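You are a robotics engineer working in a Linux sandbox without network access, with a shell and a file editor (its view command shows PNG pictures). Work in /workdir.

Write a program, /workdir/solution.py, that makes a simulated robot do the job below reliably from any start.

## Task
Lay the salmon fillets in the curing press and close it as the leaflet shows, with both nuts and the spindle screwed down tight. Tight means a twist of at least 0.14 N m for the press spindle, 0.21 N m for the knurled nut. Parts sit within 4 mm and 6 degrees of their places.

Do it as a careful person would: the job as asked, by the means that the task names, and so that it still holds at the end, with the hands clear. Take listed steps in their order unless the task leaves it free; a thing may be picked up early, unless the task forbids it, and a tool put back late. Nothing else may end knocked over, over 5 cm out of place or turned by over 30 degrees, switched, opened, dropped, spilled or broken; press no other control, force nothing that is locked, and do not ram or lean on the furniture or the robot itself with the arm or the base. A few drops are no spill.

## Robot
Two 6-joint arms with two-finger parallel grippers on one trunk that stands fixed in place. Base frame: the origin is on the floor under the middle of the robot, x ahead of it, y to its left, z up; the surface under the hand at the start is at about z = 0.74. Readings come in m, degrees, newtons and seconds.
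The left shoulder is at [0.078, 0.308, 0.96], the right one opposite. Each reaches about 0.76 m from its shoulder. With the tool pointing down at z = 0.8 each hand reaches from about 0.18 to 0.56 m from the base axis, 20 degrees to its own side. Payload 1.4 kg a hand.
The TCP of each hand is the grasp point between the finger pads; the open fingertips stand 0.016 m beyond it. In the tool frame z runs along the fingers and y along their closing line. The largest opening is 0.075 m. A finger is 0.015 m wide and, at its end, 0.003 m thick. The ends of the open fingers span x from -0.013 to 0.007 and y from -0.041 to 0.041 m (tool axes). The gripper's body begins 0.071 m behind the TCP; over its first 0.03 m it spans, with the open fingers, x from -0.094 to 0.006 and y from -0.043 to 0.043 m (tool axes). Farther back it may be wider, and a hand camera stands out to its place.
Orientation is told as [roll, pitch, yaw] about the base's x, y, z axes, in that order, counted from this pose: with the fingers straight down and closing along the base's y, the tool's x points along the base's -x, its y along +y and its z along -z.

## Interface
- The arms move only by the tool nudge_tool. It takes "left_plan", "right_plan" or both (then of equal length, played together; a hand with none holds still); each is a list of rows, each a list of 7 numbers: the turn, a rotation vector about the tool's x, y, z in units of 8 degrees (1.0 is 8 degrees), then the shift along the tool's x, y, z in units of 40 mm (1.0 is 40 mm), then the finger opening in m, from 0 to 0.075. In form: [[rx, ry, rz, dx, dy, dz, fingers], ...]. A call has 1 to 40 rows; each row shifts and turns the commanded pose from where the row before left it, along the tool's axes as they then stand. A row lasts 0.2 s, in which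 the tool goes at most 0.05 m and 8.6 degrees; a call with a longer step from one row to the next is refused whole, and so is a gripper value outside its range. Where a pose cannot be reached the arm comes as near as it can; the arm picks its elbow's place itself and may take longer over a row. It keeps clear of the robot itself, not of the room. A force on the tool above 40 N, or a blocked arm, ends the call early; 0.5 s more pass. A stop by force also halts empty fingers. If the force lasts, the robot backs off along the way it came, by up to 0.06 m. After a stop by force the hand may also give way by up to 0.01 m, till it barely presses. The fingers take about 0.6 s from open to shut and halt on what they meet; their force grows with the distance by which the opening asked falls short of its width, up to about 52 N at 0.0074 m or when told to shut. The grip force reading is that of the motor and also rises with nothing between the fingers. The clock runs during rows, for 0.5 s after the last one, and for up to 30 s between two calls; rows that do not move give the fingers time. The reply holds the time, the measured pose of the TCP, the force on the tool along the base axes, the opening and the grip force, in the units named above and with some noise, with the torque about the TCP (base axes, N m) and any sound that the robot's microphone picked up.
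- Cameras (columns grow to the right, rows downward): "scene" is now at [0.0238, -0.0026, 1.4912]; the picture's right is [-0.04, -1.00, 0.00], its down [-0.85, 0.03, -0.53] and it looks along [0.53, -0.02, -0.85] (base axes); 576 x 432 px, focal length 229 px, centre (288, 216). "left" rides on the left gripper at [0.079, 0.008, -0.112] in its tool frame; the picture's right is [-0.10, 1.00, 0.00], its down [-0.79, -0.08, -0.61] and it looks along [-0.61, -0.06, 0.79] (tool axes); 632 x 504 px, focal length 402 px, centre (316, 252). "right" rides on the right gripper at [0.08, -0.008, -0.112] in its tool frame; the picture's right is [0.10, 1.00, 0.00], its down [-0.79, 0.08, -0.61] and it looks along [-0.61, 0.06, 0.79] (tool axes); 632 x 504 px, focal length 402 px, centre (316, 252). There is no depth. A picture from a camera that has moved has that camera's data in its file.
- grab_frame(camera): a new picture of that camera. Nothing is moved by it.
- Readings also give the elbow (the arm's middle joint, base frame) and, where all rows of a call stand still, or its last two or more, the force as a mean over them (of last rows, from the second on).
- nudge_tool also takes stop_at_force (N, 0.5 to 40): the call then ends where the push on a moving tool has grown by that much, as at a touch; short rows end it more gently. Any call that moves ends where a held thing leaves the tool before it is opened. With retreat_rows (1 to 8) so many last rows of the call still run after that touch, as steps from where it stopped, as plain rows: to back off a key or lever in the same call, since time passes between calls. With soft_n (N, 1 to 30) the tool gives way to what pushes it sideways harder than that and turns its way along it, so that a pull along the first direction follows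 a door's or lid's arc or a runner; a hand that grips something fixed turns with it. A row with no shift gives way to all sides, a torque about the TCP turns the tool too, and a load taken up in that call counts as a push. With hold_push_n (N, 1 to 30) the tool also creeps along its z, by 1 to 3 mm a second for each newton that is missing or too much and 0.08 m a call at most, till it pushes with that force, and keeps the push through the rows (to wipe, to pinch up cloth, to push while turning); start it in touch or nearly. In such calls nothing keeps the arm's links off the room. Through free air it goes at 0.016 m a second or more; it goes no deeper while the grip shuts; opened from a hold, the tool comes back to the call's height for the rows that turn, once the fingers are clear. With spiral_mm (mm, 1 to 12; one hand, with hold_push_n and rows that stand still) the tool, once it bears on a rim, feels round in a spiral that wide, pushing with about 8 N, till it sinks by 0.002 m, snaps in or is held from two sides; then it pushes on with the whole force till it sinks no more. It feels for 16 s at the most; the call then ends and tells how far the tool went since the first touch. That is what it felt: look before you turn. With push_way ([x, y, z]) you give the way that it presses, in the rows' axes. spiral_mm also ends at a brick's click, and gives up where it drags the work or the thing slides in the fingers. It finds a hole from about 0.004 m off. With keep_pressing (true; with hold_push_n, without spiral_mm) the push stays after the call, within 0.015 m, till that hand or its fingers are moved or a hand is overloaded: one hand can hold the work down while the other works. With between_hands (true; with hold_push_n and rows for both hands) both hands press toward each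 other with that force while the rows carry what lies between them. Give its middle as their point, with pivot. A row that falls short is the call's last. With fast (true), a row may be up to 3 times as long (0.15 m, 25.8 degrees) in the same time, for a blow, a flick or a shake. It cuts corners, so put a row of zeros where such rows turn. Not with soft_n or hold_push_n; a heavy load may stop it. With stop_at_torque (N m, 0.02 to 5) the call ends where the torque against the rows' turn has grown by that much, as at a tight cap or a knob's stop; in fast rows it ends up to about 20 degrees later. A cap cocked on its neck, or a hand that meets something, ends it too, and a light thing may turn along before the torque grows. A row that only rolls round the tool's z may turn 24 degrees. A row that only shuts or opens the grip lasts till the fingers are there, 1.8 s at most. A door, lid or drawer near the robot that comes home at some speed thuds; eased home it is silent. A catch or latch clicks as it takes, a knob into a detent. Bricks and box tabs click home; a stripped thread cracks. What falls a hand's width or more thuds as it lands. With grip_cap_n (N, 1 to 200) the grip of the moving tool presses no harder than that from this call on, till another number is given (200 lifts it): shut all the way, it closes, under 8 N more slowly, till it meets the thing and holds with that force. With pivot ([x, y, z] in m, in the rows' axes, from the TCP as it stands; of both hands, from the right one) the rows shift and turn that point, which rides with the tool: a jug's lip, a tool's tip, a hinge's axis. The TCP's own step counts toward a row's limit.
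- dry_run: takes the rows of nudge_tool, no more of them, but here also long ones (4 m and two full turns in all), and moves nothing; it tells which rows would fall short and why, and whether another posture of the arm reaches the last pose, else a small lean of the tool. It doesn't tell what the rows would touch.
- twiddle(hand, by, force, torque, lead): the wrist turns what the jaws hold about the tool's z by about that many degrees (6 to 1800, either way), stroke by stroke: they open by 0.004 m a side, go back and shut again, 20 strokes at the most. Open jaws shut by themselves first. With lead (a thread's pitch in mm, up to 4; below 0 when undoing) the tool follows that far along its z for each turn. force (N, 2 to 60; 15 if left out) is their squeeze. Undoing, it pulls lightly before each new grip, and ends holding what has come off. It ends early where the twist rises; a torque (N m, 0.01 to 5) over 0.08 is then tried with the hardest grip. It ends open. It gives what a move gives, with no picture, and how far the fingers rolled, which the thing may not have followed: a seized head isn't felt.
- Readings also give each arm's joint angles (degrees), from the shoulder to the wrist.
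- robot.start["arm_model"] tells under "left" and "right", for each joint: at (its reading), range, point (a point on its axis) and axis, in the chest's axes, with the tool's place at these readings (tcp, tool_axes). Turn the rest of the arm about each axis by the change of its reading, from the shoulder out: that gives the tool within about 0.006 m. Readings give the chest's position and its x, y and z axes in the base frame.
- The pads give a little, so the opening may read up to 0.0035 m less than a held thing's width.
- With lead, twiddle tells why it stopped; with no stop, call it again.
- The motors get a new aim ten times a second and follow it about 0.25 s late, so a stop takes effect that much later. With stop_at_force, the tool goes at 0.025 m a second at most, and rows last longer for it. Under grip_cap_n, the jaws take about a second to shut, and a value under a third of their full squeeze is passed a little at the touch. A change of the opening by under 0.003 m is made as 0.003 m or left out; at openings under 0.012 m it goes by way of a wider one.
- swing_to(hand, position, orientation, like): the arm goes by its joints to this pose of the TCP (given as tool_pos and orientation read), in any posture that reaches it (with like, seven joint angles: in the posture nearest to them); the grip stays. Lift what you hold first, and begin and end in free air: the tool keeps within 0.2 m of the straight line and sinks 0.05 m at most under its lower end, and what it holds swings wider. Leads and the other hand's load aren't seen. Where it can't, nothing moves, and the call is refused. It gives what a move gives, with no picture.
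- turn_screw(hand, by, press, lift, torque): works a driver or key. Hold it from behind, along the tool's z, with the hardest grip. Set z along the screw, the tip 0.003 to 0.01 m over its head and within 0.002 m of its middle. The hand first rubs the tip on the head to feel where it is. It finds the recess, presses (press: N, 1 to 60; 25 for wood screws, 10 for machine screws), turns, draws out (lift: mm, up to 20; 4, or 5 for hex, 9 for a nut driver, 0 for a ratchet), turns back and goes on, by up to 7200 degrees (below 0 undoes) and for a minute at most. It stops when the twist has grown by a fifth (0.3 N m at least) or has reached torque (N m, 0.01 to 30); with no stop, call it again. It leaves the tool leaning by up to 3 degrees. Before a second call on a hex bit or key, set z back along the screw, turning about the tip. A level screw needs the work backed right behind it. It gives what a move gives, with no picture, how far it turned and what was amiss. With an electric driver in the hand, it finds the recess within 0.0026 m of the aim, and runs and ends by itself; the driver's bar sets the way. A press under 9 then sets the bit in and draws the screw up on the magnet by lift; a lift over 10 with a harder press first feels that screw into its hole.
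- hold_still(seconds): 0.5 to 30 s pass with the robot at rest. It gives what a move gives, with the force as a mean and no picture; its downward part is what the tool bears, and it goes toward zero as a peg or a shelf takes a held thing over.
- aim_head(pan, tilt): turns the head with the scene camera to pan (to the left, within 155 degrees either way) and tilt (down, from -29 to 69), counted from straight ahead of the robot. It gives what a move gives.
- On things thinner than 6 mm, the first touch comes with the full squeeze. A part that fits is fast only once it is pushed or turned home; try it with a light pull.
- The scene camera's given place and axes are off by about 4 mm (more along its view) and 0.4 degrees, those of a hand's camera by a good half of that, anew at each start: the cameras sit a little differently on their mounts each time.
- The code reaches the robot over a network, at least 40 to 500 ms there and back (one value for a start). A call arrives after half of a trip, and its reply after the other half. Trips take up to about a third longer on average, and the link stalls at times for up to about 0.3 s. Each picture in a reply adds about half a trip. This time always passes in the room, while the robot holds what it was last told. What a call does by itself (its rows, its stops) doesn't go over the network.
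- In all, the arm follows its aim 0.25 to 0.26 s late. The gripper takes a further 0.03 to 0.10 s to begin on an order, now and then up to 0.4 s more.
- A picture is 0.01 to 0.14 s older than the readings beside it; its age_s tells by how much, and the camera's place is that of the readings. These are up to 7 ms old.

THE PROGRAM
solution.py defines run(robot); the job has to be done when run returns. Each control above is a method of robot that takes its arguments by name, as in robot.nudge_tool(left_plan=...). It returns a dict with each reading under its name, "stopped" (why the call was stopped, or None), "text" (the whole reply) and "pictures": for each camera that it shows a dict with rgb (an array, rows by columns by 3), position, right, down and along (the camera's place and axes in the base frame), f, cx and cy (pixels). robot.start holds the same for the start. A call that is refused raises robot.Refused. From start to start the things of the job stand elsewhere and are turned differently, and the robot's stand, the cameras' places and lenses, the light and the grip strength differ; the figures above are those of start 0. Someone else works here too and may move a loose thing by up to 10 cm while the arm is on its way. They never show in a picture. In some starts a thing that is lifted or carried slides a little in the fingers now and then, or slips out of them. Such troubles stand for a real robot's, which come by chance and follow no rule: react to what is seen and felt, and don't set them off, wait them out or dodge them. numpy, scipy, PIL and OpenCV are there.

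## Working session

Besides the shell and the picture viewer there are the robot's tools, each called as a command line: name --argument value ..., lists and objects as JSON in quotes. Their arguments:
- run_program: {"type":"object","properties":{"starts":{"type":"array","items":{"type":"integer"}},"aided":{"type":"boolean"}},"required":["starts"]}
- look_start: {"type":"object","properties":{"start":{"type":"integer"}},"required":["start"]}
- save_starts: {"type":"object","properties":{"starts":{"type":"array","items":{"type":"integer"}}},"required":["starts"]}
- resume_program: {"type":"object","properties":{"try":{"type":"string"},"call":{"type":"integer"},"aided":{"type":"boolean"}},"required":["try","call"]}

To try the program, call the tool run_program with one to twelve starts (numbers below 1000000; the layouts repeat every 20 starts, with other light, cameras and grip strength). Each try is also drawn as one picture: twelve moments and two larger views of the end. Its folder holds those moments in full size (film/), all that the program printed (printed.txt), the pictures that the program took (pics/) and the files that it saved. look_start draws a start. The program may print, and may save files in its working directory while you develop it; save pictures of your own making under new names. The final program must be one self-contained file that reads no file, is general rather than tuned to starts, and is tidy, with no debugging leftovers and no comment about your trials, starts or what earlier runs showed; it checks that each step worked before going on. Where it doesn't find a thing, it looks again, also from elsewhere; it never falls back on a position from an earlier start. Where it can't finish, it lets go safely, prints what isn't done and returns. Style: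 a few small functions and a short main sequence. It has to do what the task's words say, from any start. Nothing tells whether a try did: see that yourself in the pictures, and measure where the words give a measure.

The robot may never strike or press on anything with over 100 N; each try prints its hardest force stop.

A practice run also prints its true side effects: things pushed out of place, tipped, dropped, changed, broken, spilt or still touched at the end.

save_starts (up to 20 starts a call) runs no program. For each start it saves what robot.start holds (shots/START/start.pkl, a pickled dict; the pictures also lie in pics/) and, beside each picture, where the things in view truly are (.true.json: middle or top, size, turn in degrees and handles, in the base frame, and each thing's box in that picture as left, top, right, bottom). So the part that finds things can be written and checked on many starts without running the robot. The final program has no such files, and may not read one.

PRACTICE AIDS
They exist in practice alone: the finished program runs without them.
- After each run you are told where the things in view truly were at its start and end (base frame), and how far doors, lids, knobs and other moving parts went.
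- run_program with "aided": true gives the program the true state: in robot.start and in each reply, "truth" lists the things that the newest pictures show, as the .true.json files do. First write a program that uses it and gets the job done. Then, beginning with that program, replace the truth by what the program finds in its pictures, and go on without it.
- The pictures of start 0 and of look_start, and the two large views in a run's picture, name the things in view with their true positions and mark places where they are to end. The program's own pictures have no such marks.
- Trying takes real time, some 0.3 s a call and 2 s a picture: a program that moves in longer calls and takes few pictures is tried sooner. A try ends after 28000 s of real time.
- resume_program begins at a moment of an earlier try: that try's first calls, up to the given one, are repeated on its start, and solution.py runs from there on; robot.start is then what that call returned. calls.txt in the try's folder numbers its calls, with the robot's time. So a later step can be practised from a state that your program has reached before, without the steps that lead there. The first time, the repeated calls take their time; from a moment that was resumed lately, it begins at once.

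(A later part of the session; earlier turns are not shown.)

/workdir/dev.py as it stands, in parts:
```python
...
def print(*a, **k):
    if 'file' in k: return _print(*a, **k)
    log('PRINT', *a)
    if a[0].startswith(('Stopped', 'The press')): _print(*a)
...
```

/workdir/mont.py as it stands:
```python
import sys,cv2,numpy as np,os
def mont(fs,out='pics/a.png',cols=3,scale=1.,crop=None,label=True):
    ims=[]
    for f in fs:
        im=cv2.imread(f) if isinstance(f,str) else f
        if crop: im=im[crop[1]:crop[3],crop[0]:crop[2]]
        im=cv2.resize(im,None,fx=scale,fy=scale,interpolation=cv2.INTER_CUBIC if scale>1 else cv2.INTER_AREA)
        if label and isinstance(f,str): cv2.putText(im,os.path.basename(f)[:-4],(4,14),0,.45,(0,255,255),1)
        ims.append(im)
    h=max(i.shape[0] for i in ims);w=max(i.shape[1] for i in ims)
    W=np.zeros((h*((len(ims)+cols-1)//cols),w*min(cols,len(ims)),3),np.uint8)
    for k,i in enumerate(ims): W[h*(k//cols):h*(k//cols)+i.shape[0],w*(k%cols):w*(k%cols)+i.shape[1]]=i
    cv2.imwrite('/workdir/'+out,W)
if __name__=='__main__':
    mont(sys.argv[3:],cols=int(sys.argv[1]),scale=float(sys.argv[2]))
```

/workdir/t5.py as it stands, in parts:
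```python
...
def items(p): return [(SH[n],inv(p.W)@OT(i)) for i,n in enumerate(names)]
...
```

run_program --starts '[320,321,322,323,324,325,326,327,328,329]' --aided false

```text
start 320: the program ran to its end; ended at 2749 s after 1246 calls; force stops 0; side effects: none; picture: runs/049_start320/film.png
truly, at the start (base frame, m): press base middle [0.483, 0.052, 0.822], turned -92.0 degrees; curing dish middle [0.41, 0.313, 0.758], turned -88.0 degrees; drain rack middle [0.551, 0.307, 0.769], turned -94.0 degrees; salmon fillet middle [0.419, -0.144, 0.761], turned -96.0 degrees; lemon slice middle [0.6, -0.437, 0.745], turned -83.0 degrees; cucumber slice middle [0.79, -0.255, 0.745], turned 90.0 degrees; salmon fillet middle [0.426, -0.273, 0.761], turned -150.0 degrees; lemon slice middle [0.347, -0.438, 0.745], turned 117.0 degrees; cucumber slice middle [0.475, -0.418, 0.745], turned 26.0 degrees; juniper sachet middle [0.367, 0.023, 0.749], turned -174.0 degrees; press plate middle [0.589, -0.182, 0.753], turned -172.0 degrees; thrust cap middle [0.546, -0.3, 0.748], turned -104.0 degrees; press beam middle [0.637, 0.065, 0.75], turned -92.0 degrees; collar middle [0.554, 0.467, 0.744], turned 6.0 degrees; collar middle [0.649, 0.298, 0.744], turned -110.0 degrees; press spindle middle [0.728, -0.151, 0.756], turned -171.0 degrees
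truly, at the end (base frame, m): press base middle [0.482, 0.052, 0.822], turned -92.0 degrees; curing dish middle [0.481, 0.051, 0.782], turned -92.0 degrees; drain rack middle [0.482, 0.051, 0.797], turned 88.0 degrees; salmon fillet middle [0.48, 0.007, 0.789], turned -91.0 degrees; salmon fillet middle [0.482, 0.097, 0.789], turned -92.0 degrees; press plate middle [0.484, 0.052, 0.825], turned -93.0 degrees; thrust cap middle [0.484, 0.053, 0.838], turned -58.0 degrees; press beam middle [0.482, 0.051, 0.878], turned -92.0 degrees; collar middle [0.486, 0.169, 0.892], turned -40.0 degrees; press spindle middle [0.482, 0.051, 0.885], turned 178.0 degrees; knurled nut middle [0.487, 0.17, 0.905], turned -176.0 degrees; knurled nut middle [0.478, -0.066, 0.905], turned 41.0 degrees; fish board middle [0.408, -0.238, 0.744], turned -90.0 degrees; lemon peel tube middle [0.487, 0.72, 0.807], turned -90.0 degrees
thrust cap: the right arm was stopped: stopped in row 6 (right hand): the held thing left the tool; the commanded pose is now the measured one
The press is packed and screwed down.

start 321: the program ran to its end; ended at 2261 s after 1092 calls; force stops 0; side effects: none; picture: runs/049_start321/film.png
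truly, at the start (base frame, m): press base middle [0.457, 0.04, 0.822], turned -90.0 degrees; curing dish middle [0.37, 0.315, 0.758], turned -103.0 degrees; drain rack middle [0.517, 0.315, 0.769], turned -90.0 degrees; salmon fillet middle [0.435, -0.344, 0.758], turned -130.0 degrees; lemon slice middle [0.287, -0.184, 0.751], turned -94.0 degrees; cucumber slice middle [0.322, -0.309, 0.753], turned 80.0 degrees; salmon fillet middle [0.354, -0.237, 0.761], turned -89.0 degrees; lemon slice middle [0.321, -0.438, 0.745], turned -143.0 degrees; cucumber slice middle [0.478, -0.222, 0.745], turned -152.0 degrees; juniper sachet middle [0.322, 0.068, 0.749], turned -6.0 degrees; press plate middle [0.594, -0.22, 0.753], turned -84.0 degrees; thrust cap middle [0.477, -0.444, 0.748], turned 100.0 degrees; press beam middle [0.689, -0.001, 0.75], turned -6.0 degrees; collar middle [0.504, 0.44, 0.744], turned 137.0 degrees; collar middle [0.562, 0.469, 0.744], turned -54.0 degrees; press spindle middle [0.75, -0.199, 0.756], turned -115.0 degrees
truly, at the end (base frame, m): press base middle [0.458, 0.039, 0.822], turned -91.0 degrees; curing dish middle [0.458, 0.039, 0.782], turned 90.0 degrees; drain rack middle [0.458, 0.041, 0.797], turned 90.0 degrees; salmon fillet middle [0.459, 0.086, 0.789], turned -90.0 degrees; salmon fillet middle [0.458, -0.005, 0.789], turned -90.0 degrees; press plate middle [0.458, 0.039, 0.825], turned -90.0 degrees; thrust cap middle [0.459, 0.039, 0.838], turned -168.0 degrees; press beam middle [0.458, 0.039, 0.878], turned 89.0 degrees; collar middle [0.459, 0.156, 0.892], turned -48.0 degrees; press spindle middle [0.458, 0.039, 0.885], turned 13.0 degrees; knurled nut middle [0.459, 0.157, 0.905], turned -51.0 degrees;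 knurled nut middle [0.456, -0.079, 0.905], turned 174.0 degrees; fish board middle [0.353, -0.257, 0.744], turned -92.0 degrees; lemon peel tube middle [0.437, 0.72, 0.807], turned -90.0 degrees; pink pepper tube middle [0.497, 0.72, 0.807], turned -90.0 degrees
press spindle: the press spindle has moved
The press is packed and screwed down.

start 322: the program ran to its end; ended at 2042 s after 1124 calls; force stops 0; side effects: none; picture: runs/049_start322/film.png
truly, at the start (base frame, m): press base middle [0.477, -0.056, 0.822], turned -95.0 degrees; curing dish middle [0.377, 0.242, 0.758], turned -88.0 degrees; drain rack middle [0.517, 0.215, 0.769], turned -90.0 degrees; salmon fillet middle [0.309, -0.3, 0.761], turned 130.0 degrees; lemon slice middle [0.495, -0.501, 0.745], turned 32.0 degrees; cucumber slice middle [0.384, -0.406, 0.753], turned -96.0 degrees; salmon fillet middle [0.364, -0.558, 0.753], turned -87.0 degrees; lemon slice middle [0.404, -0.302, 0.753], turned 106.0 degrees; cucumber slice middle [0.498, -0.428, 0.745], turned 123.0 degrees; juniper sachet middle [0.329, -0.039, 0.749], turned -161.0 degrees; press plate middle [0.548, -0.282, 0.753], turned -6.0 degrees; press beam middle [0.605, -0.067, 0.75], turned -90.0 degrees; collar middle [0.481, 0.379, 0.744], turned -40.0 degrees; collar middle [0.605, 0.184, 0.744], turned 44.0 degrees; press spindle middle [0.592, -0.401, 0.777], turned 175.0 degrees; knurled nut middle [0.284, -0.129, 0.748], turned 80.0 degrees
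truly, at the end (base frame, m): press base middle [0.475, -0.055, 0.822], turned -94.0 degrees; curing dish middle [0.476, -0.056, 0.782], turned -94.0 degrees; drain rack middle [0.476, -0.053, 0.797], turned -95.0 degrees; salmon fillet middle [0.472, -0.101, 0.789], turned 86.0 degrees; salmon fillet middle [0.479, -0.007, 0.789], turned -95.0 degrees; press plate middle [0.474, -0.055, 0.825], turned 86.0 degrees; thrust cap middle [0.474, -0.054, 0.838], turned 17.0 degrees; press beam middle [0.475, -0.055, 0.878], turned -94.0 degrees; collar middle [0.485, 0.062, 0.892], turned -71.0 degrees; collar middle [0.466, -0.173, 0.892], turned -37.0 degrees; press spindle middle [0.475, -0.055, 0.885], turned 171.0 degrees; knurled nut middle [0.484, 0.062, 0.905], turned 142.0 degrees; knurled nut middle [0.466, -0.173, 0.905], turned -38.0 degrees; fish board middle [0.36, -0.358, 0.744], turned -96.0 degrees; lemon peel tube middle [0.437, 0.62, 0.807], turned -90.0 degrees; cardamom tube middle [0.437, 0.675, 0.807], turned -90.0 degrees
press beam: the press beam has moved
collar: the collar has shifted in the hand
The press is packed and screwed down.

start 323: the program ran to its end; ended at 3055 s after 1419 calls; force stops 0; side effects: none; picture: runs/049_start323/film.png
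truly, at the start (base frame, m): press base middle [0.517, 0.053, 0.822], turned -79.0 degrees; curing dish middle [0.435, 0.352, 0.758], turned -92.0 degrees; drain rack middle [0.568, 0.343, 0.769], turned -90.0 degrees; salmon fillet middle [0.743, -0.125, 0.753], turned 132.0 degrees; lemon slice middle [0.458, -0.331, 0.753], turned 6.0 degrees; cucumber slice middle [0.469, -0.446, 0.745], turned -91.0 degrees; salmon fillet middle [0.403, -0.2, 0.761], turned 73.0 degrees; lemon slice middle [0.384, -0.429, 0.745], turned 82.0 degrees; juniper sachet middle [0.353, 0.006, 0.749], turned -57.0 degrees; press plate middle [0.579, -0.201, 0.753], turned -87.0 degrees; thrust cap middle [0.766, -0.368, 0.748], turned 156.0 degrees; press beam middle [0.652, 0.04, 0.75], turned -90.0 degrees; collar middle [0.664, 0.408, 0.744], turned -109.0 degrees; collar middle [0.666, 0.223, 0.744], turned -115.0 degrees; press spindle middle [0.615, -0.434, 0.756], turned 0.0 degrees; knurled nut middle [0.346, 0.072, 0.748], turned -55.0 degrees
truly, at the end (base frame, m): press base middle [0.517, 0.051, 0.822], turned -80.0 degrees; curing dish middle [0.517, 0.05, 0.782], turned 100.0 degrees; drain rack middle [0.517, 0.051, 0.797], turned 100.0 degrees; salmon fillet middle [0.51, 0.094, 0.789], turned 101.0 degrees; salmon fillet middle [0.526, 0.007, 0.789], turned 101.0 degrees; press plate middle [0.519, 0.049, 0.825], turned -80.0 degrees; thrust cap middle [0.518, 0.049, 0.838], turned -149.0 degrees; press beam middle [0.517, 0.051, 0.878], turned -80.0 degrees; collar middle [0.495, 0.167, 0.892], turned -116.0 degrees; press spindle middle [0.517, 0.051, 0.885], turned 116.0 degrees; knurled nut middle [0.496, 0.167, 0.905], turned -13.0 degrees; knurled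 nut middle [0.538, -0.065, 0.905], turned 124.0 degrees; fish board middle [0.434, -0.261, 0.744], turned -93.0 degrees; lemon peel tube middle [0.487, 0.72, 0.807], turned -90.0 degrees
salmon fillet: the right arm was stopped: stopped in row 4 (right hand): the held thing left the tool; the commanded pose is now the measured one
juniper sachet: the left arm was stopped: stopped in row 7 (left hand): the held thing left the tool; the commanded pose is now the measured one
thrust cap: there is no room at the thrust cap
knurled nut: the right arm cannot reach that far
press spindle: the press spindle has moved
The press is packed and screwed down.

start 324: the program ran to its end; ended at 2734 s after 1407 calls; force stops 0; side effects: none; picture: runs/049_start324/film.png
truly, at the start (base frame, m): press base middle [0.488, 0.037, 0.822], turned -91.0 degrees; curing dish middle [0.37, 0.308, 0.758], turned -92.0 degrees; drain rack middle [0.5, 0.312, 0.769], turned -90.0 degrees; salmon fillet middle [0.354, -0.168, 0.761], turned -83.0 degrees; lemon slice middle [0.424, -0.321, 0.753], turned 94.0 degrees; cucumber slice middle [0.31, -0.453, 0.745], turned 149.0 degrees; salmon fillet middle [0.367, -0.242, 0.761], turned -77.0 degrees; lemon slice middle [0.31, -0.372, 0.749], turned -46.0 degrees; cucumber slice middle [0.518, -0.433, 0.745], turned 21.0 degrees; juniper sachet middle [0.315, 0.044, 0.749], turned 113.0 degrees; press plate middle [0.522, -0.215, 0.753], turned -90.0 degrees; thrust cap middle [0.709, -0.184, 0.748], turned 73.0 degrees; press beam middle [0.602, 0.04, 0.75], turned -90.0 degrees; collar middle [0.596, 0.408, 0.744], turned 97.0 degrees; collar middle [0.611, 0.234, 0.744], turned -105.0 degrees; press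 spindle middle [0.719, -0.285, 0.756], turned 68.0 degrees
truly, at the end (base frame, m): press base middle [0.483, 0.041, 0.822], turned -89.0 degrees; curing dish middle [0.484, 0.04, 0.782], turned 91.0 degrees; drain rack middle [0.484, 0.041, 0.797], turned 91.0 degrees; salmon fillet middle [0.485, -0.004, 0.789], turned -89.0 degrees; salmon fillet middle [0.482, 0.089, 0.789], turned -89.0 degrees; press plate middle [0.485, 0.041, 0.825], turned -89.0 degrees; thrust cap middle [0.485, 0.041, 0.838], turned 97.0 degrees; press beam middle [0.484, 0.041, 0.878], turned -89.0 degrees; collar middle [0.482, 0.159, 0.892], turned 96.0 degrees; collar middle [0.485, -0.077, 0.892], turned -137.0 degrees; press spindle middle [0.484, 0.041, 0.885], turned 137.0 degrees; knurled nut middle [0.481, 0.159, 0.905], turned 83.0 degrees; knurled nut middle [0.485, -0.077, 0.905], turned 45.0 degrees; fish board middle [0.37, -0.261, 0.744], turned -80.0 degrees; lemon peel tube middle [0.437, 0.72, 0.807], turned -90.0 degrees; pink pepper tube middle [0.497, 0.72, 0.807], turned -90.0 degrees
drain rack: the drain rack has shifted in the hand
lemon slice: the lemon slice has moved
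knurled nut: the left arm was stopped: stopped in row 5 (left hand): the held thing left the tool; the commanded pose is now the measured one
press spindle: the press spindle has moved
The press is packed and screwed down.

start 325: the program ran to its end; ended at 2435 s after 1145 calls; force stops 0; side effects: none; picture: runs/049_start325/film.png
truly, at the start (base frame, m): press base middle [0.48, 0.121, 0.822], turned -89.0 degrees; curing dish middle [0.366, 0.416, 0.758], turned 85.0 degrees; drain rack middle [0.51, 0.381, 0.769], turned -88.0 degrees; salmon fillet middle [0.372, -0.082, 0.761], turned -94.0 degrees; lemon slice middle [0.302, -0.228, 0.752], turned 150.0 degrees; cucumber slice middle [0.709, -0.24, 0.745], turned -141.0 degrees; salmon fillet middle [0.37, -0.157, 0.761], turned -88.0 degrees; lemon slice middle [0.461, -0.385, 0.745], turned -139.0 degrees; cucumber slice middle [0.436, -0.294, 0.751], turned -88.0 degrees; juniper sachet middle [0.325, 0.1, 0.749], turned -3.0 degrees; press plate middle [0.536, -0.199, 0.753], turned 2.0 degrees; thrust cap middle [0.709, -0.062, 0.748], turned -105.0 degrees; press beam middle [0.611, 0.111, 0.75], turned -90.0 degrees; collar middle [0.601, 0.476, 0.744], turned -92.0 degrees; knurled nut middle [0.33, 0.026, 0.748], turned 139.0 degrees; knurled nut middle [0.587, -0.087, 0.748], turned -83.0 degrees
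truly, at the end (base frame, m): press base middle [0.479, 0.121, 0.822], turned -89.0 degrees; curing dish middle [0.479, 0.12, 0.782], turned -89.0 degrees; drain rack middle [0.48, 0.121, 0.797], turned 92.0 degrees; salmon fillet middle [0.478, 0.076, 0.789], turned -88.0 degrees; salmon fillet middle [0.479, 0.166, 0.789], turned -88.0 degrees; press plate middle [0.48, 0.12, 0.825], turned 91.0 degrees; thrust cap middle [0.48, 0.12, 0.838], turned -88.0 degrees; press beam middle [0.48, 0.121, 0.878], turned -89.0 degrees; collar middle [0.476, 0.238, 0.892], turned -109.0 degrees; press spindle middle [0.48, 0.121, 0.885], turned 110.0 degrees; knurled nut middle [0.477, 0.239, 0.905], turned -142.0 degrees; knurled nut middle [0.482, 0.003, 0.905], turned -55.0 degrees; lemon peel tube middle [0.437, 0.77, 0.807], turned -90.0 degrees; fish board middle [0.37, -0.177, 0.744], turned -91.0 degrees
salmon fillet: the salmon fillet has moved
press plate: the right arm was stopped: stopped in row 6 (right hand): the held thing left the tool; the commanded pose is now the measured one
The press is packed and screwed down.

start 326: the program ran to its end; ended at 2620 s after 1415 calls; force stops 0; side effects: none; picture: runs/049_start326/film.png
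truly, at the start (base frame, m): press base middle [0.54, 0.051, 0.822], turned -90.0 degrees; curing dish middle [0.431, 0.32, 0.758], turned -93.0 degrees; drain rack middle [0.573, 0.317, 0.769], turned -92.0 degrees; salmon fillet middle [0.373, -0.125, 0.761], turned -177.0 degrees; lemon slice middle [0.349, -0.386, 0.75], turned 126.0 degrees; cucumber slice middle [0.465, -0.425, 0.745], turned -26.0 degrees; salmon fillet middle [0.405, -0.223, 0.761], turned -84.0 degrees; lemon slice middle [0.413, -0.356, 0.753], turned -174.0 degrees; juniper sachet middle [0.4, -0.003, 0.749], turned 148.0 degrees; press plate middle [0.58, -0.207, 0.753], turned -94.0 degrees; thrust cap middle [0.556, -0.436, 0.748], turned 8.0 degrees; press beam middle [0.652, 0.04, 0.75], turned -90.0 degrees; collar middle [0.662, 0.37, 0.744], turned -90.0 degrees; collar middle [0.447, 0.485, 0.744], turned 62.0 degrees; press spindle middle [0.794, -0.201, 0.756], turned 133.0 degrees; knurled nut middle [0.415, 0.124, 0.748], turned 24.0 degrees
truly, at the end (base frame, m): press base middle [0.539, 0.049, 0.822], turned -90.0 degrees; curing dish middle [0.538, 0.051, 0.782], turned 90.0 degrees; drain rack middle [0.54, 0.049, 0.797], turned 90.0 degrees; salmon fillet middle [0.54, 0.005, 0.789], turned -89.0 degrees; salmon fillet middle [0.539, 0.097, 0.789], turned -91.0 degrees; press plate middle [0.538, 0.049, 0.825], turned -91.0 degrees; thrust cap middle [0.538, 0.049, 0.838], turned 86.0 degrees; press beam middle [0.539, 0.049, 0.878], turned -90.0 degrees; collar middle [0.538, 0.167, 0.892], turned -4.0 degrees; press spindle middle [0.539, 0.049, 0.885], turned 104.0 degrees; knurled nut middle [0.538, 0.167, 0.905], turned 80.0 degrees; knurled nut middle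 [0.539, -0.069, 0.905], turned -145.0 degrees; fish board middle [0.406, -0.243, 0.744], turned -87.0 degrees; lemon peel tube middle [0.487, 0.72, 0.807], turned -90.0 degrees
press beam: the press beam has moved
press spindle: the press spindle has moved
The press is packed and screwed down.

start 327: the program ran to its end; ended at 2331 s after 1201 calls; force stops 0; side effects: none; picture: runs/049_start327/film.png
truly, at the start (base frame, m): press base middle [0.462, 0.049, 0.822], turned -92.0 degrees; curing dish middle [0.358, 0.343, 0.758], turned 79.0 degrees; drain rack middle [0.512, 0.314, 0.769], turned -91.0 degrees; salmon fillet middle [0.359, -0.162, 0.761], turned -91.0 degrees; lemon slice middle [0.312, -0.434, 0.745], turned -110.0 degrees; cucumber slice middle [0.356, -0.365, 0.753], turned 101.0 degrees; salmon fillet middle [0.375, -0.295, 0.761], turned -94.0 degrees; lemon slice middle [0.473, -0.377, 0.745], turned 99.0 degrees; cucumber slice middle [0.427, -0.45, 0.745], turned 114.0 degrees; juniper sachet middle [0.338, 0.056, 0.749], turned 18.0 degrees; press plate middle [0.517, -0.221, 0.753], turned -93.0 degrees; thrust cap middle [0.653, -0.135, 0.748], turned 98.0 degrees; press beam middle [0.691, -0.015, 0.75], turned -158.0 degrees; collar middle [0.507, 0.48, 0.744], turned -174.0 degrees; collar middle [0.582, 0.451, 0.744], turned -48.0 degrees; press spindle middle [0.668, -0.251, 0.756], turned -129.0 degrees
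truly, at the end (base frame, m): press base middle [0.462, 0.048, 0.822], turned -93.0 degrees; curing dish middle [0.462, 0.049, 0.782], turned -92.0 degrees; drain rack middle [0.461, 0.05, 0.797], turned 87.0 degrees; salmon fillet middle [0.459, 0.004, 0.789], turned -92.0 degrees; salmon fillet middle [0.463, 0.095, 0.789], turned -92.0 degrees; press plate middle [0.462, 0.048, 0.825], turned -93.0 degrees; thrust cap middle [0.461, 0.048, 0.838], turned 140.0 degrees; press beam middle [0.462, 0.049, 0.878], turned -92.0 degrees; collar middle [0.467, 0.166, 0.892], turned 157.0 degrees; press spindle middle [0.462, 0.049, 0.885], turned 178.0 degrees; knurled nut middle [0.467, 0.166, 0.905], turned -160.0 degrees; knurled nut middle [0.456, -0.069, 0.905], turned -104.0 degrees; fish board middle [0.363, -0.257, 0.744], turned -88.0 degrees; lemon peel tube middle [0.437, 0.72, 0.807], turned -90.0 degrees; cardamom tube middle [0.437, 0.775, 0.807], turned -90.0 degrees; pink pepper tube middle [0.497, 0.72, 0.807], turned -90.0 degrees
The press is packed and screwed down.

start 328: the program ran to its end; ended at 2462 s after 1181 calls; force stops 0; side effects: none; picture: runs/049_start328/film.png
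truly, at the start (base frame, m): press base middle [0.513, 0.095, 0.822], turned -87.0 degrees; curing dish middle [0.416, 0.36, 0.758], turned -93.0 degrees; drain rack middle [0.565, 0.36, 0.769], turned -94.0 degrees; salmon fillet middle [0.44, -0.097, 0.761], turned 101.0 degrees; lemon slice middle [0.549, -0.3, 0.745], turned 12.0 degrees; cucumber slice middle [0.387, -0.395, 0.745], turned 90.0 degrees; salmon fillet middle [0.365, -0.228, 0.761], turned -32.0 degrees; lemon slice middle [0.472, -0.345, 0.751], turned 124.0 degrees; cucumber slice middle [0.745, -0.196, 0.745], turned 124.0 degrees; juniper sachet middle [0.368, 0.117, 0.749], turned -168.0 degrees; press plate middle [0.568, -0.152, 0.753], turned -91.0 degrees; thrust cap middle [0.747, -0.278, 0.748], turned 124.0 degrees; press beam middle [0.653, 0.106, 0.75], turned -92.0 degrees; collar middle [0.447, 0.508, 0.744], turned 60.0 degrees; collar middle [0.662, 0.36, 0.744], turned -90.0 degrees; press spindle middle [0.675, -0.106, 0.756], turned 89.0 degrees
truly, at the end (base frame, m): press base middle [0.514, 0.095, 0.822], turned -87.0 degrees; curing dish middle [0.514, 0.095, 0.782], turned 93.0 degrees; drain rack middle [0.514, 0.095, 0.797], turned 92.0 degrees; salmon fillet middle [0.517, 0.051, 0.789], turned 93.0 degrees; salmon fillet middle [0.51, 0.141, 0.789], turned -87.0 degrees; press plate middle [0.517, 0.095, 0.825], turned -88.0 degrees; thrust cap middle [0.517, 0.095, 0.838], turned -171.0 degrees; press beam middle [0.515, 0.095, 0.878], turned -87.0 degrees; collar middle [0.509, 0.213, 0.892], turned 10.0 degrees; press spindle middle [0.515, 0.095, 0.885], turned 122.0 degrees; knurled nut middle [0.508, 0.213, 0.905], turned -51.0 degrees; knurled nut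 middle [0.52, -0.023, 0.905], turned -27.0 degrees; fish board middle [0.422, -0.21, 0.744], turned -90.0 degrees
The press is packed and screwed down.

start 329: the program ran to its end; ended at 2195 s after 1115 calls; force stops 0; side effects: none; picture: runs/049_start329/film.png
truly, at the start (base frame, m): press base middle [0.459, 0.056, 0.822], turned -92.0 degrees; curing dish middle [0.364, 0.337, 0.758], turned 88.0 degrees; drain rack middle [0.507, 0.328, 0.769], turned -90.0 degrees; salmon fillet middle [0.389, -0.193, 0.761], turned -47.0 degrees; lemon slice middle [0.338, -0.279, 0.753], turned -90.0 degrees; cucumber slice middle [0.443, -0.341, 0.753], turned -167.0 degrees; salmon fillet middle [0.34, -0.412, 0.758], turned -60.0 degrees; lemon slice middle [0.573, -0.435, 0.745], turned 2.0 degrees; cucumber slice middle [0.499, -0.419, 0.745], turned -110.0 degrees; juniper sachet middle [0.319, 0.01, 0.749], turned -2.0 degrees; press plate middle [0.522, -0.215, 0.753], turned -90.0 degrees; press beam middle [0.755, -0.086, 0.75], turned -98.0 degrees; collar middle [0.503, 0.467, 0.744], turned -145.0 degrees; collar middle [0.61, 0.282, 0.744], turned -90.0 degrees; press spindle middle [0.686, -0.28, 0.756], turned 49.0 degrees; knurled nut middle [0.324, 0.123, 0.748], turned 62.0 degrees
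truly, at the end (base frame, m): press base middle [0.459, 0.056, 0.822], turned -92.0 degrees; curing dish middle [0.458, 0.056, 0.782], turned -92.0 degrees; drain rack middle [0.459, 0.058, 0.797], turned 88.0 degrees; salmon fillet middle [0.456, 0.011, 0.789], turned -92.0 degrees; salmon fillet middle [0.461, 0.103, 0.789], turned -92.0 degrees; press plate middle [0.46, 0.055, 0.825], turned -92.0 degrees; thrust cap middle [0.46, 0.056, 0.838], turned 137.0 degrees; press beam middle [0.46, 0.055, 0.878], turned -92.0 degrees; collar middle [0.463, 0.174, 0.892], turned 153.0 degrees; press spindle middle [0.46, 0.055, 0.885], turned 74.0 degrees; knurled nut middle [0.463, 0.174, 0.905], turned 157.0 degrees; knurled nut middle [0.455, -0.062, 0.905], turned 31.0 degrees; fish board middle [0.385, -0.256, 0.744], turned -89.0 degrees; lemon peel tube middle [0.437, 0.72, 0.807], turned -90.0 degrees; pink pepper tube middle [0.497, 0.72, 0.807], turned -90.0 degrees
salmon fillet: the salmon fillet is not where it was
press beam: the press beam has moved
press spindle: the press spindle has moved
The press is packed and screwed down.
```

```bash
cd /workdir && cat pm.py | head -60; cat hid.py | head -80; ls runs/049_start320
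```

```text
"""pm.py RUN START cols scale name... : montage of raw pictures"""
import sys,cv2,glob
from mont import mont
r,s,cols,sc=sys.argv[1:5]; ims=[]
for a in sys.argv[5:]:
    p=a.split(':'); f=glob.glob(f'runs/{int(r):03d}_start{s}/pics/{int(p[0]):03d}_*.png')[0]; im=cv2.imread(f)
    if len(p)>1:
        x,y,w,h=map(int,p[1].split(',')); im=im[y:y+h,x:x+w]
    im=cv2.resize(im,(int(632*float(sc)),int(504*float(sc))),interpolation=cv2.INTER_AREA if float(sc)<1 else cv2.INTER_CUBIC)
    cv2.putText(im,f.split('/')[-1][:-4],(4,16),0,.55,(0,255,255),1); ims.append(im)
mont(ims,cols=int(cols))
"""hid.py RUN start...: offsets of the hidden layers, measured from an unaided run's pictures"""
from lk import *
from lk import _R
import sys
def pic(f): return dict({k: np.array(v) if isinstance(v, list) else v for k, v in json.load(open(f[:-3] + 'json')).items()}, rgb=cv2.imread(f)[..., ::-1].copy())
r = int(sys.argv[1]); tiles = []
for s in map(int, sys.argv[2:]):
    fs = [f for f in sorted(glob.glob(rundir(r, s) + '/pics/*.png'), key=lambda f: int(os.path.basename(f).split('_')[0])) if '000_' not in f and 'scene' not in f]
    cell = Cell(_R()); w = cell.world; arms = {a.name: a for a in cell.arms}
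    T = json.load(open(glob.glob(f'shots/{s % 20}/pics/*scene*.true.json')[0])); T = T['things'] if isinstance(T, dict) else T
    b = [x for x in T if x['name'] == 'press base'][0]
    w.hand_over(cell.base, None, shift(*b['centre'][:2], TABLE) @ spin('z', b['yaw']), spread(.3, .2)); w.things = [cell.base]
    def view(f):
        a = arms[f.split('_')[-1][:-4]]; q = a.q; v = View(pic(f), a); a.fade(norm(a.q - q)); a.width = OPEN; a.mask_hand(v); return a, v
    seen = collections.Counter()
    for f in fs[:14]:
        a, v = view(f)
        if a.tool[2, 3] > 1.05 and a.tool[2, 2] > -.65 and not seen[a.name]: a.find_mount(View(pic(f), a)); continue
        if not seen[a.name]: c = w.belief.cov.copy(); w.measure(v, cell.base, .3); w.belief.cov = c
        seen[a.name] += 1; w.review(v)
    tasks = [t for g in leaflet(cell)[:3] for t in g]; free = list(cell.stock)
    for t in tasks:
        t.thing = [x for x in free if x.kind is t.kind][0]; free.remove(t.thing); w.things.append(t.thing)
    def reset():
        for t in tasks: w.hand_over(t.thing, cell.base, t.goal(), spread((2, 2, .3), (.3, .3, 2)))
    reset(); good = []
    for f in fs[60:]:
        a = arms[f.split('_')[-1][:-4]]; p = pic(f); a.take_place(frame(np.c_[p['right'], p['down'], p['along']], p['position'])); v = Sight(p, a); ok = 0
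        for t in tasks[-4:]:
            u = v.project(apply(t.goal(), np.c_[.003 * CROSS[:, :2], [.01] * 4])); c = np.log(v.sample(p['rgb'], u) + 8.)
            ok += bool(v.sample(v.free, u).all() and (c[:, 2] - c[:, 1] < -.33).all() and (c[:, 0] - c[:, 1] < .3).all() and (c[:, 1] > 3.6).all())
            t.rg = np.median(c[:, 0] - c[:, 1])
        if ok == 4 and max(tasks[-4].rg, tasks[-1].rg) + .05 < min(tasks[-3].rg, tasks[-2].rg): good.append(f)
    if os.environ.get('PICS'): lo, hi = map(int, os.environ['PICS'].split('-')); good = [f for f in fs if lo <= int(os.path.basename(f).split('_')[0]) <= hi]
    else: good = good[-6:]
    res = collections.defaultdict(list)
    for f in good:
        a, v = view(f); reset(); a.shake(3); w.unsettle(cell.base, 1, .5); w.measure(v, cell.base); w.review(v); sh = w.review(v)
        for i, t in enumerate(tasks):
            if sh.get(t.thing, 0) > .55 and sh.get(cell.base, 0) > .6: o = inv(t.goal()) @ t.thing.pose; res[i].append([*o[:2, 3] * 1000, wrap(heading(o[:3, 0]), 180)])
        if os.environ.get('V'): print(os.path.basename(f)[:5], *[f"{t.kind.name[:3]}{(inv(t.seat) @ t.thing.place)[:2, 3].round(4) * 1000}{sh[t.thing]:.2f}" for t in tasks[1:5] if t.thing in sh], f'base {sh.get(cell.base, 0):.2f}')
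    print(s, [os.path.basename(f)[:5] for f in good[-6:]], ' '.join(f"{tasks[i].kind.name.replace(' slice', '').split()[-1][:3]} {np.hypot(*np.median(x, 0)[:2]):.1f}" + (f'/{np.median(x, 0)[2]:.0f}' if tasks[i].kind.period else '') for i, x in sorted(res.items())))
    if good:
        corners = np.array([[-.11, -.075], [.11, -.075], [.11, .075], [-.11, .075]])
        H = cv2.getPerspectiveTransform(np.float32(v.project(apply(cell.base.pose, np.c_[corners, [.072] * 4]))), np.float32((corners * [1, -1] + [.11, .075]) * 1400))
        im = cv2.warpPerspective(v.rgb[..., ::-1], H, (308, 210), flags=cv2.INTER_CUBIC)
        for t in tasks[-4:]: cv2.circle(im, tuple(((t.seat[:2, 3] * [1, -1] + [.11, .075]) * 1400).round().astype(int).tolist()), 35, (255, 255, 255), 1)
        cv2.putText(im, str(s), (4, 16), 0, .55, (0, 255, 255), 1); tiles.append(im)
from mont import mont
mont(tiles, cols=4)
calls.txt
film
film.png
pics
printed.txt
solution.py
```

View /workdir/runs/049_start324/film.png

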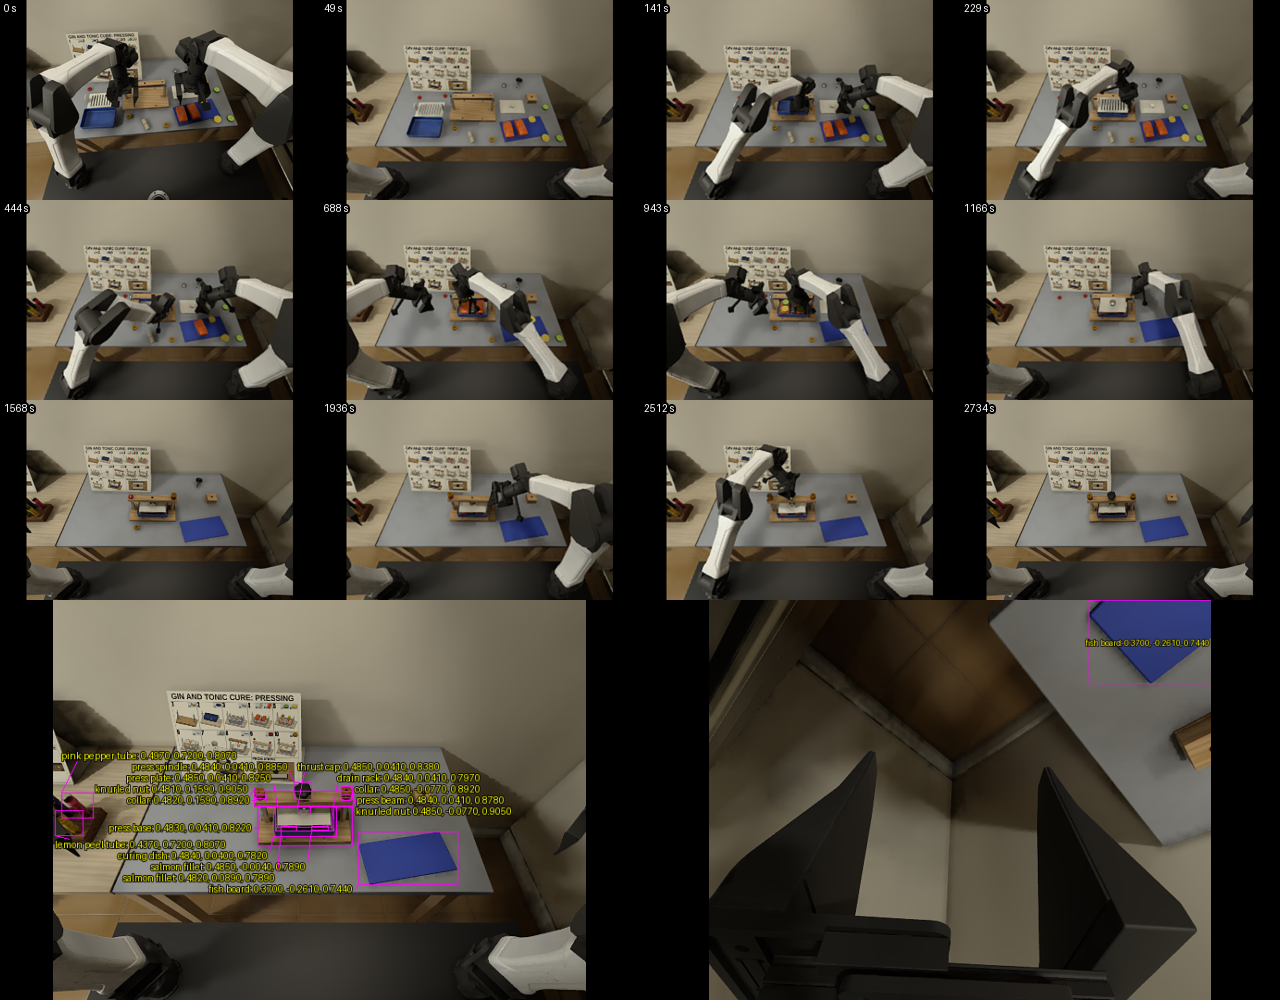

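```bash
cd /workdir && sed -n 2104,2123p solution.py && cat > e49.py <<'E'
import numpy as np
D={
320:dict(base=(.482,.052,-92),dish=(.481,.051,-92),rack=(.482,.051,88),f1=(.48,.007,-91),f2=(.482,.097,-92),plate=(.484,.052,-93),cap=(.484,.053,None),beam=(.482,.051,-92)),
321:dict(base=(.458,.039,-91),dish=(.458,.039,90),rack=(.458,.041,90),f1=(.459,.086,-90),f2=(.458,-.005,-90),plate=(.458,.039,-90),cap=(.459,.039,None),beam=(.458,.039,89)),
322:dict(base=(.475,-.055,-94),dish=(.476,-.056,-94),rack=(.476,-.053,-95),f1=(.472,-.101,86),f2=(.479,-.007,-95),plate=(.474,-.055,86),cap=(.474,-.054,None),beam=(.475,-.055,-94)),
323:dict(base=(.517,.051,-80),dish=(.517,.05,100),rack=(.517,.051,100),f1=(.51,.094,101),f2=(.526,.007,101),plate=(.519,.049,-80),cap=(.518,.049,None),beam=(.517,.051,-80)),
324:dict(base=(.483,.041,-89),dish=(.484,.04,91),rack=(.484,.041,91),f1=(.485,-.004,-89),f2=(.482,.089,-89),plate=(.485,.041,-89),cap=(.485,.041,None),beam=(.484,.041,-89)),
325:dict(base=(.479,.121,-89),dish=(.479,.12,-89),rack=(.48,.121,92),f1=(.478,.076,-88),f2=(.479,.166,-88),plate=(.48,.12,91),cap=(.48,.12,None),beam=(.48,.121,-89)),
326:dict(base=(.539,.049,-90),dish=(.538,.051,90),rack=(.54,.049,90),f1=(.54,.005,-89),f2=(.539,.097,-91),plate=(.538,.049,-91),cap=(.538,.049,None),beam=(.539,.049,-90)),
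327:dict(base=(.462,.048,-93),dish=(.462,.049,-92),rack=(.461,.05,87),f1=(.459,.004,-92),f2=(.463,.095,-92),plate=(.462,.048,-93),cap=(.461,.048,None),beam=(.462,.049,-92)),
328:dict(base=(.514,.095,-87),dish=(.514,.095,93),rack=(.514,.095,92),f1=(.517,.051,93),f2=(.51,.141,-87),plate=(.517,.095,-88),cap=(.517,.095,None),beam=(.515,.095,-87)),
329:dict(base=(.459,.056,-92),dish=(.458,.056,-92),rack=(.459,.058,88),f1=(.456,.011,-92),f2=(.461,.103,-92),plate=(.46,.055,-92),cap=(.46,.056,None),beam=(.46,.055,-92)),
}
for s,d in D.items():
    b=d.pop('base'); a=np.radians(b[2]); R=np.array([[np.cos(a),np.sin(a)],[-np.sin(a),np.cos(a)]]); out=[]
    for k,v in d.items():
        o=R@(np.array(v[:2])-b[:2])*1000
        if k[0]=='f': o[0]-=np.sign(o[0])*45
        out.append(f"{k} {np.hypot(*o):.1f}"+('' if v[2] is None else f"/{(v[2]-b[2]+90)%180-90:+d}"))
    print(s,*out)
E
python3 e49.py
```

```text
        return norm(off[:2, 3]) < within * (1 + (self.kind in FITTED)) and height < within and abs(turn) < 4.5 and lean(off) < 5


def leaflet(cell):
    """The leaflet's parts in their order, in groups of those that may nudge each other."""
    base, plate = cell.base, cell.stock[STOCK.index(PLATE)]
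    filling = [*(Task(FILLET, base, end * 46, 0, 36, 90, 18) for end in ENDS), Task(SACHET, base, 0, 0, 36, 90, 22, 2.8)]
    cap = Task(CAP, plate, 0, 0, 17.5, entry=8.5)
    return [[Task(DISH, base, 0, 0, 24, entry=6)],
            [Task(RACK, base, 0, 0, 28, entry=32, within=2, under=filling), *filling],
            [Task(kind, base, x, y, 62) for kind, x, y in
             ((CUCUMBER, 46, -23), (LEMON, -46, -23), (LEMON, 46, 23), (CUCUMBER, -46, 23))],
            [Task(PLATE, base, 0, 0, 72, entry=14, within=2, under=[cap]), cap],
            [Task(BEAM, base, 0, 0, 128.2, entry=36)],
            [Task(COLLAR, base, end * STUD_X, 0, 148.2, entry=16) for end in ENDS],
            [Task(NUT, base, end * STUD_X, 0, 164, torque=.21) for end in ENDS],
            [Task(SPINDLE, base, 0, 0, 128.2, entry=21, torque=.14)]]


@contextlib.contextmanager
320 dish 1.4/+0 rack 1.0/+0 f1 0.4/+1 f2 1.6/+0 plate 2.0/-1 cap 2.2 beam 1.0/+0
321 dish 0.0/+1 rack 2.0/+1 f1 2.0/+1 f2 1.3/+1 plate 0.0/+1 cap 1.0 beam 0.0/+0
322 dish 1.4/+0 rack 2.2/-1 f1 1.1/+0 f2 3.2/-1 plate 1.0/+0 cap 1.4 beam 0.0/+0
323 dish 1.0/+0 rack 0.0/+0 f1 1.5/+1 f2 1.2/+1 plate 2.8/+0 cap 2.2 beam 0.0/+0
324 dish 1.4/+0 rack 1.0/+0 f1 1.2/+0 f2 3.0/+0 plate 2.0/+0 cap 2.0 beam 1.0/+0
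325 dish 1.0/+0 rack 1.0/+1 f1 1.8/+1 f2 0.8/+1 plate 1.4/+0 cap 1.4 beam 1.0/+0
326 dish 2.2/+0 rack 1.0/+0 f1 1.4/+1 f2 3.0/-1 plate 1.0/-1 cap 1.0 beam 0.0/+0
327 dish 1.0/+1 rack 2.2/+0 f1 1.1/+1 f2 2.5/+1 plate 0.0/+0 cap 1.0 beam 1.0/+1
328 dish 0.0/+0 rack 0.0/-1 f1 1.1/+0 f2 2.0/+0 plate 3.0/-1 cap 3.0 beam 1.0/+0
329 dish 1.0/+0 rack 2.0/+0 f1 1.4/+0 f2 2.1/+0 plate 1.4/+0 cap 1.0 beam 1.4/+0
```

```bash
cd /workdir && timeout 560 python3 hid.py 49 320 321 322 323 324 325 326 327 328 329; grep -n "imwrite" mont.py; cmp solution.py solution_v16.py && echo same
```

```text
320 ['487_r'] dis 1.5/0 rac 0.3/0 fil 1.6/-0 fil 1.3/1 sac 0.3/1 cuc 0.3 lem 0.6 lem 2.2 cuc 0.7
321 ['421_r'] dis 1.0/0 rac 2.0/-0 fil 1.1/0 fil 1.0/-0 sac 0.4/0 cuc 1.0 lem 0.8 lem 1.4 cuc 0.8
322 ['414_r', '418_r', '427_r'] dis 2.3/0 rac 1.6/-0 fil 2.3/-1 fil 1.1/1 sac 1.5/0 cuc 3.5 lem 0.9 lem 0.8 cuc 1.0
323 ['483_r', '488_r', '499_r'] dis 0.4/-0 rac 0.9/-1 fil 1.6/-1 fil 1.1/-0 sac 1.6/-0 cuc 2.7 lem 1.9 lem 2.5 cuc 1.7
324 ['552_r', '554_r'] dis 1.2/0 rac 0.4/-0 fil 2.3/0 fil 0.8/-0 sac 0.7/-1 cuc 1.1 lem 1.0 lem 0.8 cuc 1.4
325 ['471_r'] dis 0.5/0 rac 0.6/0 fil 1.5/-1 fil 2.0/1 sac 1.3/-0 cuc 0.1 lem 0.6 lem 1.8 cuc 1.0
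326 ['620_r'] dis 1.2/0 rac 1.7/0 fil 0.9/-0 fil 0.5/0 sac 0.7/-0 cuc 1.8 lem 1.0 lem 1.7 cuc 1.0
327 ['583_r', '585_r'] dis 0.8/0 rac 1.1/-0 fil 0.9/0 fil 1.8/0 sac 0.5/0 cuc 1.2 lem 0.8 lem 1.2 cuc 0.8
328 ['451_r'] dis 0.5/0 rac 0.8/-0 fil 0.5/-0 fil 0.8/0 sac 0.5/-0 cuc 0.3 lem 0.7 lem 1.4 cuc 0.9
329 ['447_r'] dis 0.4/-0 rac 2.1/-0 fil 0.2/0 fil 1.2/-0 sac 0.4/0 cuc 1.0 lem 1.4 lem 0.6 cuc 0.6
13:    cv2.imwrite('/workdir/'+out,W)
same
```

```bash
cd /workdir && sed -i 's/\*45/*46/' e49.py && python3 e49.py && head -5 mont.py && ls -t *.png | head -2
```

```text
320 dish 1.4/+0 rack 1.0/+0 f1 1.0/+1 f2 1.9/+0 plate 2.0/-1 cap 2.2 beam 1.0/+0
321 dish 0.0/+1 rack 2.0/+1 f1 1.0/+1 f2 2.1/+1 plate 0.0/+1 cap 1.0 beam 0.0/+0
322 dish 1.4/+0 rack 2.2/-1 f1 0.2/+0 f2 2.3/-1 plate 1.0/+0 cap 1.4 beam 0.0/+0
323 dish 1.0/+0 rack 0.0/+0 f1 2.5/+1 f2 1.6/+1 plate 2.8/+0 cap 2.2 beam 0.0/+0
324 dish 1.4/+0 rack 1.0/+0 f1 1.6/+0 f2 2.0/+0 plate 2.0/+0 cap 2.0 beam 1.0/+0
325 dish 1.0/+0 rack 1.0/+1 f1 2.1/+1 f2 1.3/+1 plate 1.4/+0 cap 1.4 beam 1.0/+0
326 dish 2.2/+0 rack 1.0/+0 f1 2.2/+1 f2 2.0/-1 plate 1.0/-1 cap 1.0 beam 0.0/+0
327 dish 1.0/+1 rack 2.2/+0 f1 2.0/+1 f2 1.8/+1 plate 0.0/+0 cap 1.0 beam 1.0/+1
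328 dish 0.0/+0 rack 0.0/-1 f1 2.0/+0 f2 1.6/+0 plate 3.0/-1 cap 3.0 beam 1.0/+0
329 dish 1.0/+0 rack 2.0/+0 f1 1.7/+0 f2 1.1/+0 plate 1.4/+0 cap 1.0 beam 1.4/+0
import sys,cv2,numpy as np,os
def mont(fs,out='pics/a.png',cols=3,scale=1.,crop=None,label=True):
    ims=[]
    for f in fs:
        im=cv2.imread(f) if isinstance(f,str) else fls: cannot access '*.png': No such file or directory
```

View /workdir/pics/a.png

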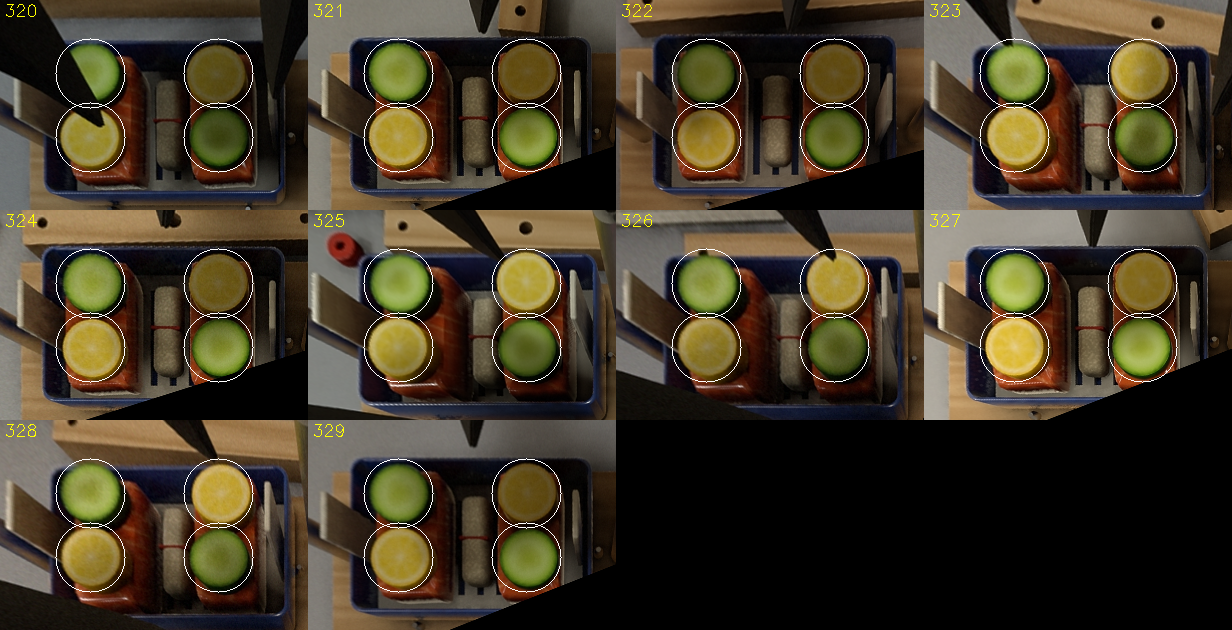

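```bash
cd /workdir && grep -c "held thing left" runs/048_start*/printed.txt runs/049_start*/printed.txt; cat runs/048_start*/printed.txt | cut -c1-110; cmp solution.py runs/049_start329/solution.py && cmp solution.py runs/048_start310/solution.py && echo identical
```

```text
runs/048_start310/printed.txt:2
runs/048_start311/printed.txt:0
runs/048_start312/printed.txt:0
runs/048_start313/printed.txt:0
runs/048_start314/printed.txt:0
runs/048_start315/printed.txt:0
runs/048_start316/printed.txt:1
runs/048_start317/printed.txt:2
runs/048_start318/printed.txt:0
runs/048_start319/printed.txt:0
runs/049_start320/printed.txt:1
runs/049_start321/printed.txt:0
runs/049_start322/printed.txt:0
runs/049_start323/printed.txt:2
runs/049_start324/printed.txt:1
runs/049_start325/printed.txt:1
runs/049_start326/printed.txt:0
runs/049_start327/printed.txt:0
runs/049_start328/printed.txt:0
runs/049_start329/printed.txt:0
salmon fillet: the right arm was stopped: stopped in row 4 (right hand): the held thing left the tool; the com
lemon slice: the left arm was stopped: stopped in row 7 (left hand): the held thing left the tool; the command
press plate: the press plate does not go down
The press is packed and screwed down.
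collar: the left arm has no clear way
The press is packed and screwed down.
press beam: the press beam has moved
press beam: the press beam does not go on
The press is packed and screwed down.
The press is packed and screwed down.
press beam: the press beam has moved
press spindle: the press spindle has moved
The press is packed and screwed down.
cucumber slice: the right arm cannot reach that far
press spindle: the press spindle is not where it was
The press is packed and screwed down.
cucumber slice: the right arm was stopped: a row fell short
cucumber slice: the right arm was stopped: stopped in row 7 (right hand): the held thing left the tool; the co
press spindle: the press spindle is not in the hand as it should be
press spindle: the press spindle has moved
press spindle: the press spindle has moved
The press is packed and screwed down.
drain rack: the fingers have missed the drain rack
drain rack: the drain rack has moved
salmon fillet: the right arm was stopped: stopped in row 1 (right hand): the held thing left the tool; the com
collar: the left arm was stopped: stopped in row 7 (left hand): the held thing left the tool; the commanded po
collar: the collar has moved
The press is packed and screwed down.
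press spindle: the press spindle has moved
The press is packed and screwed down.
lemon slice: there is no room at the lemon slice
The press is packed and screwed down.
identical
```

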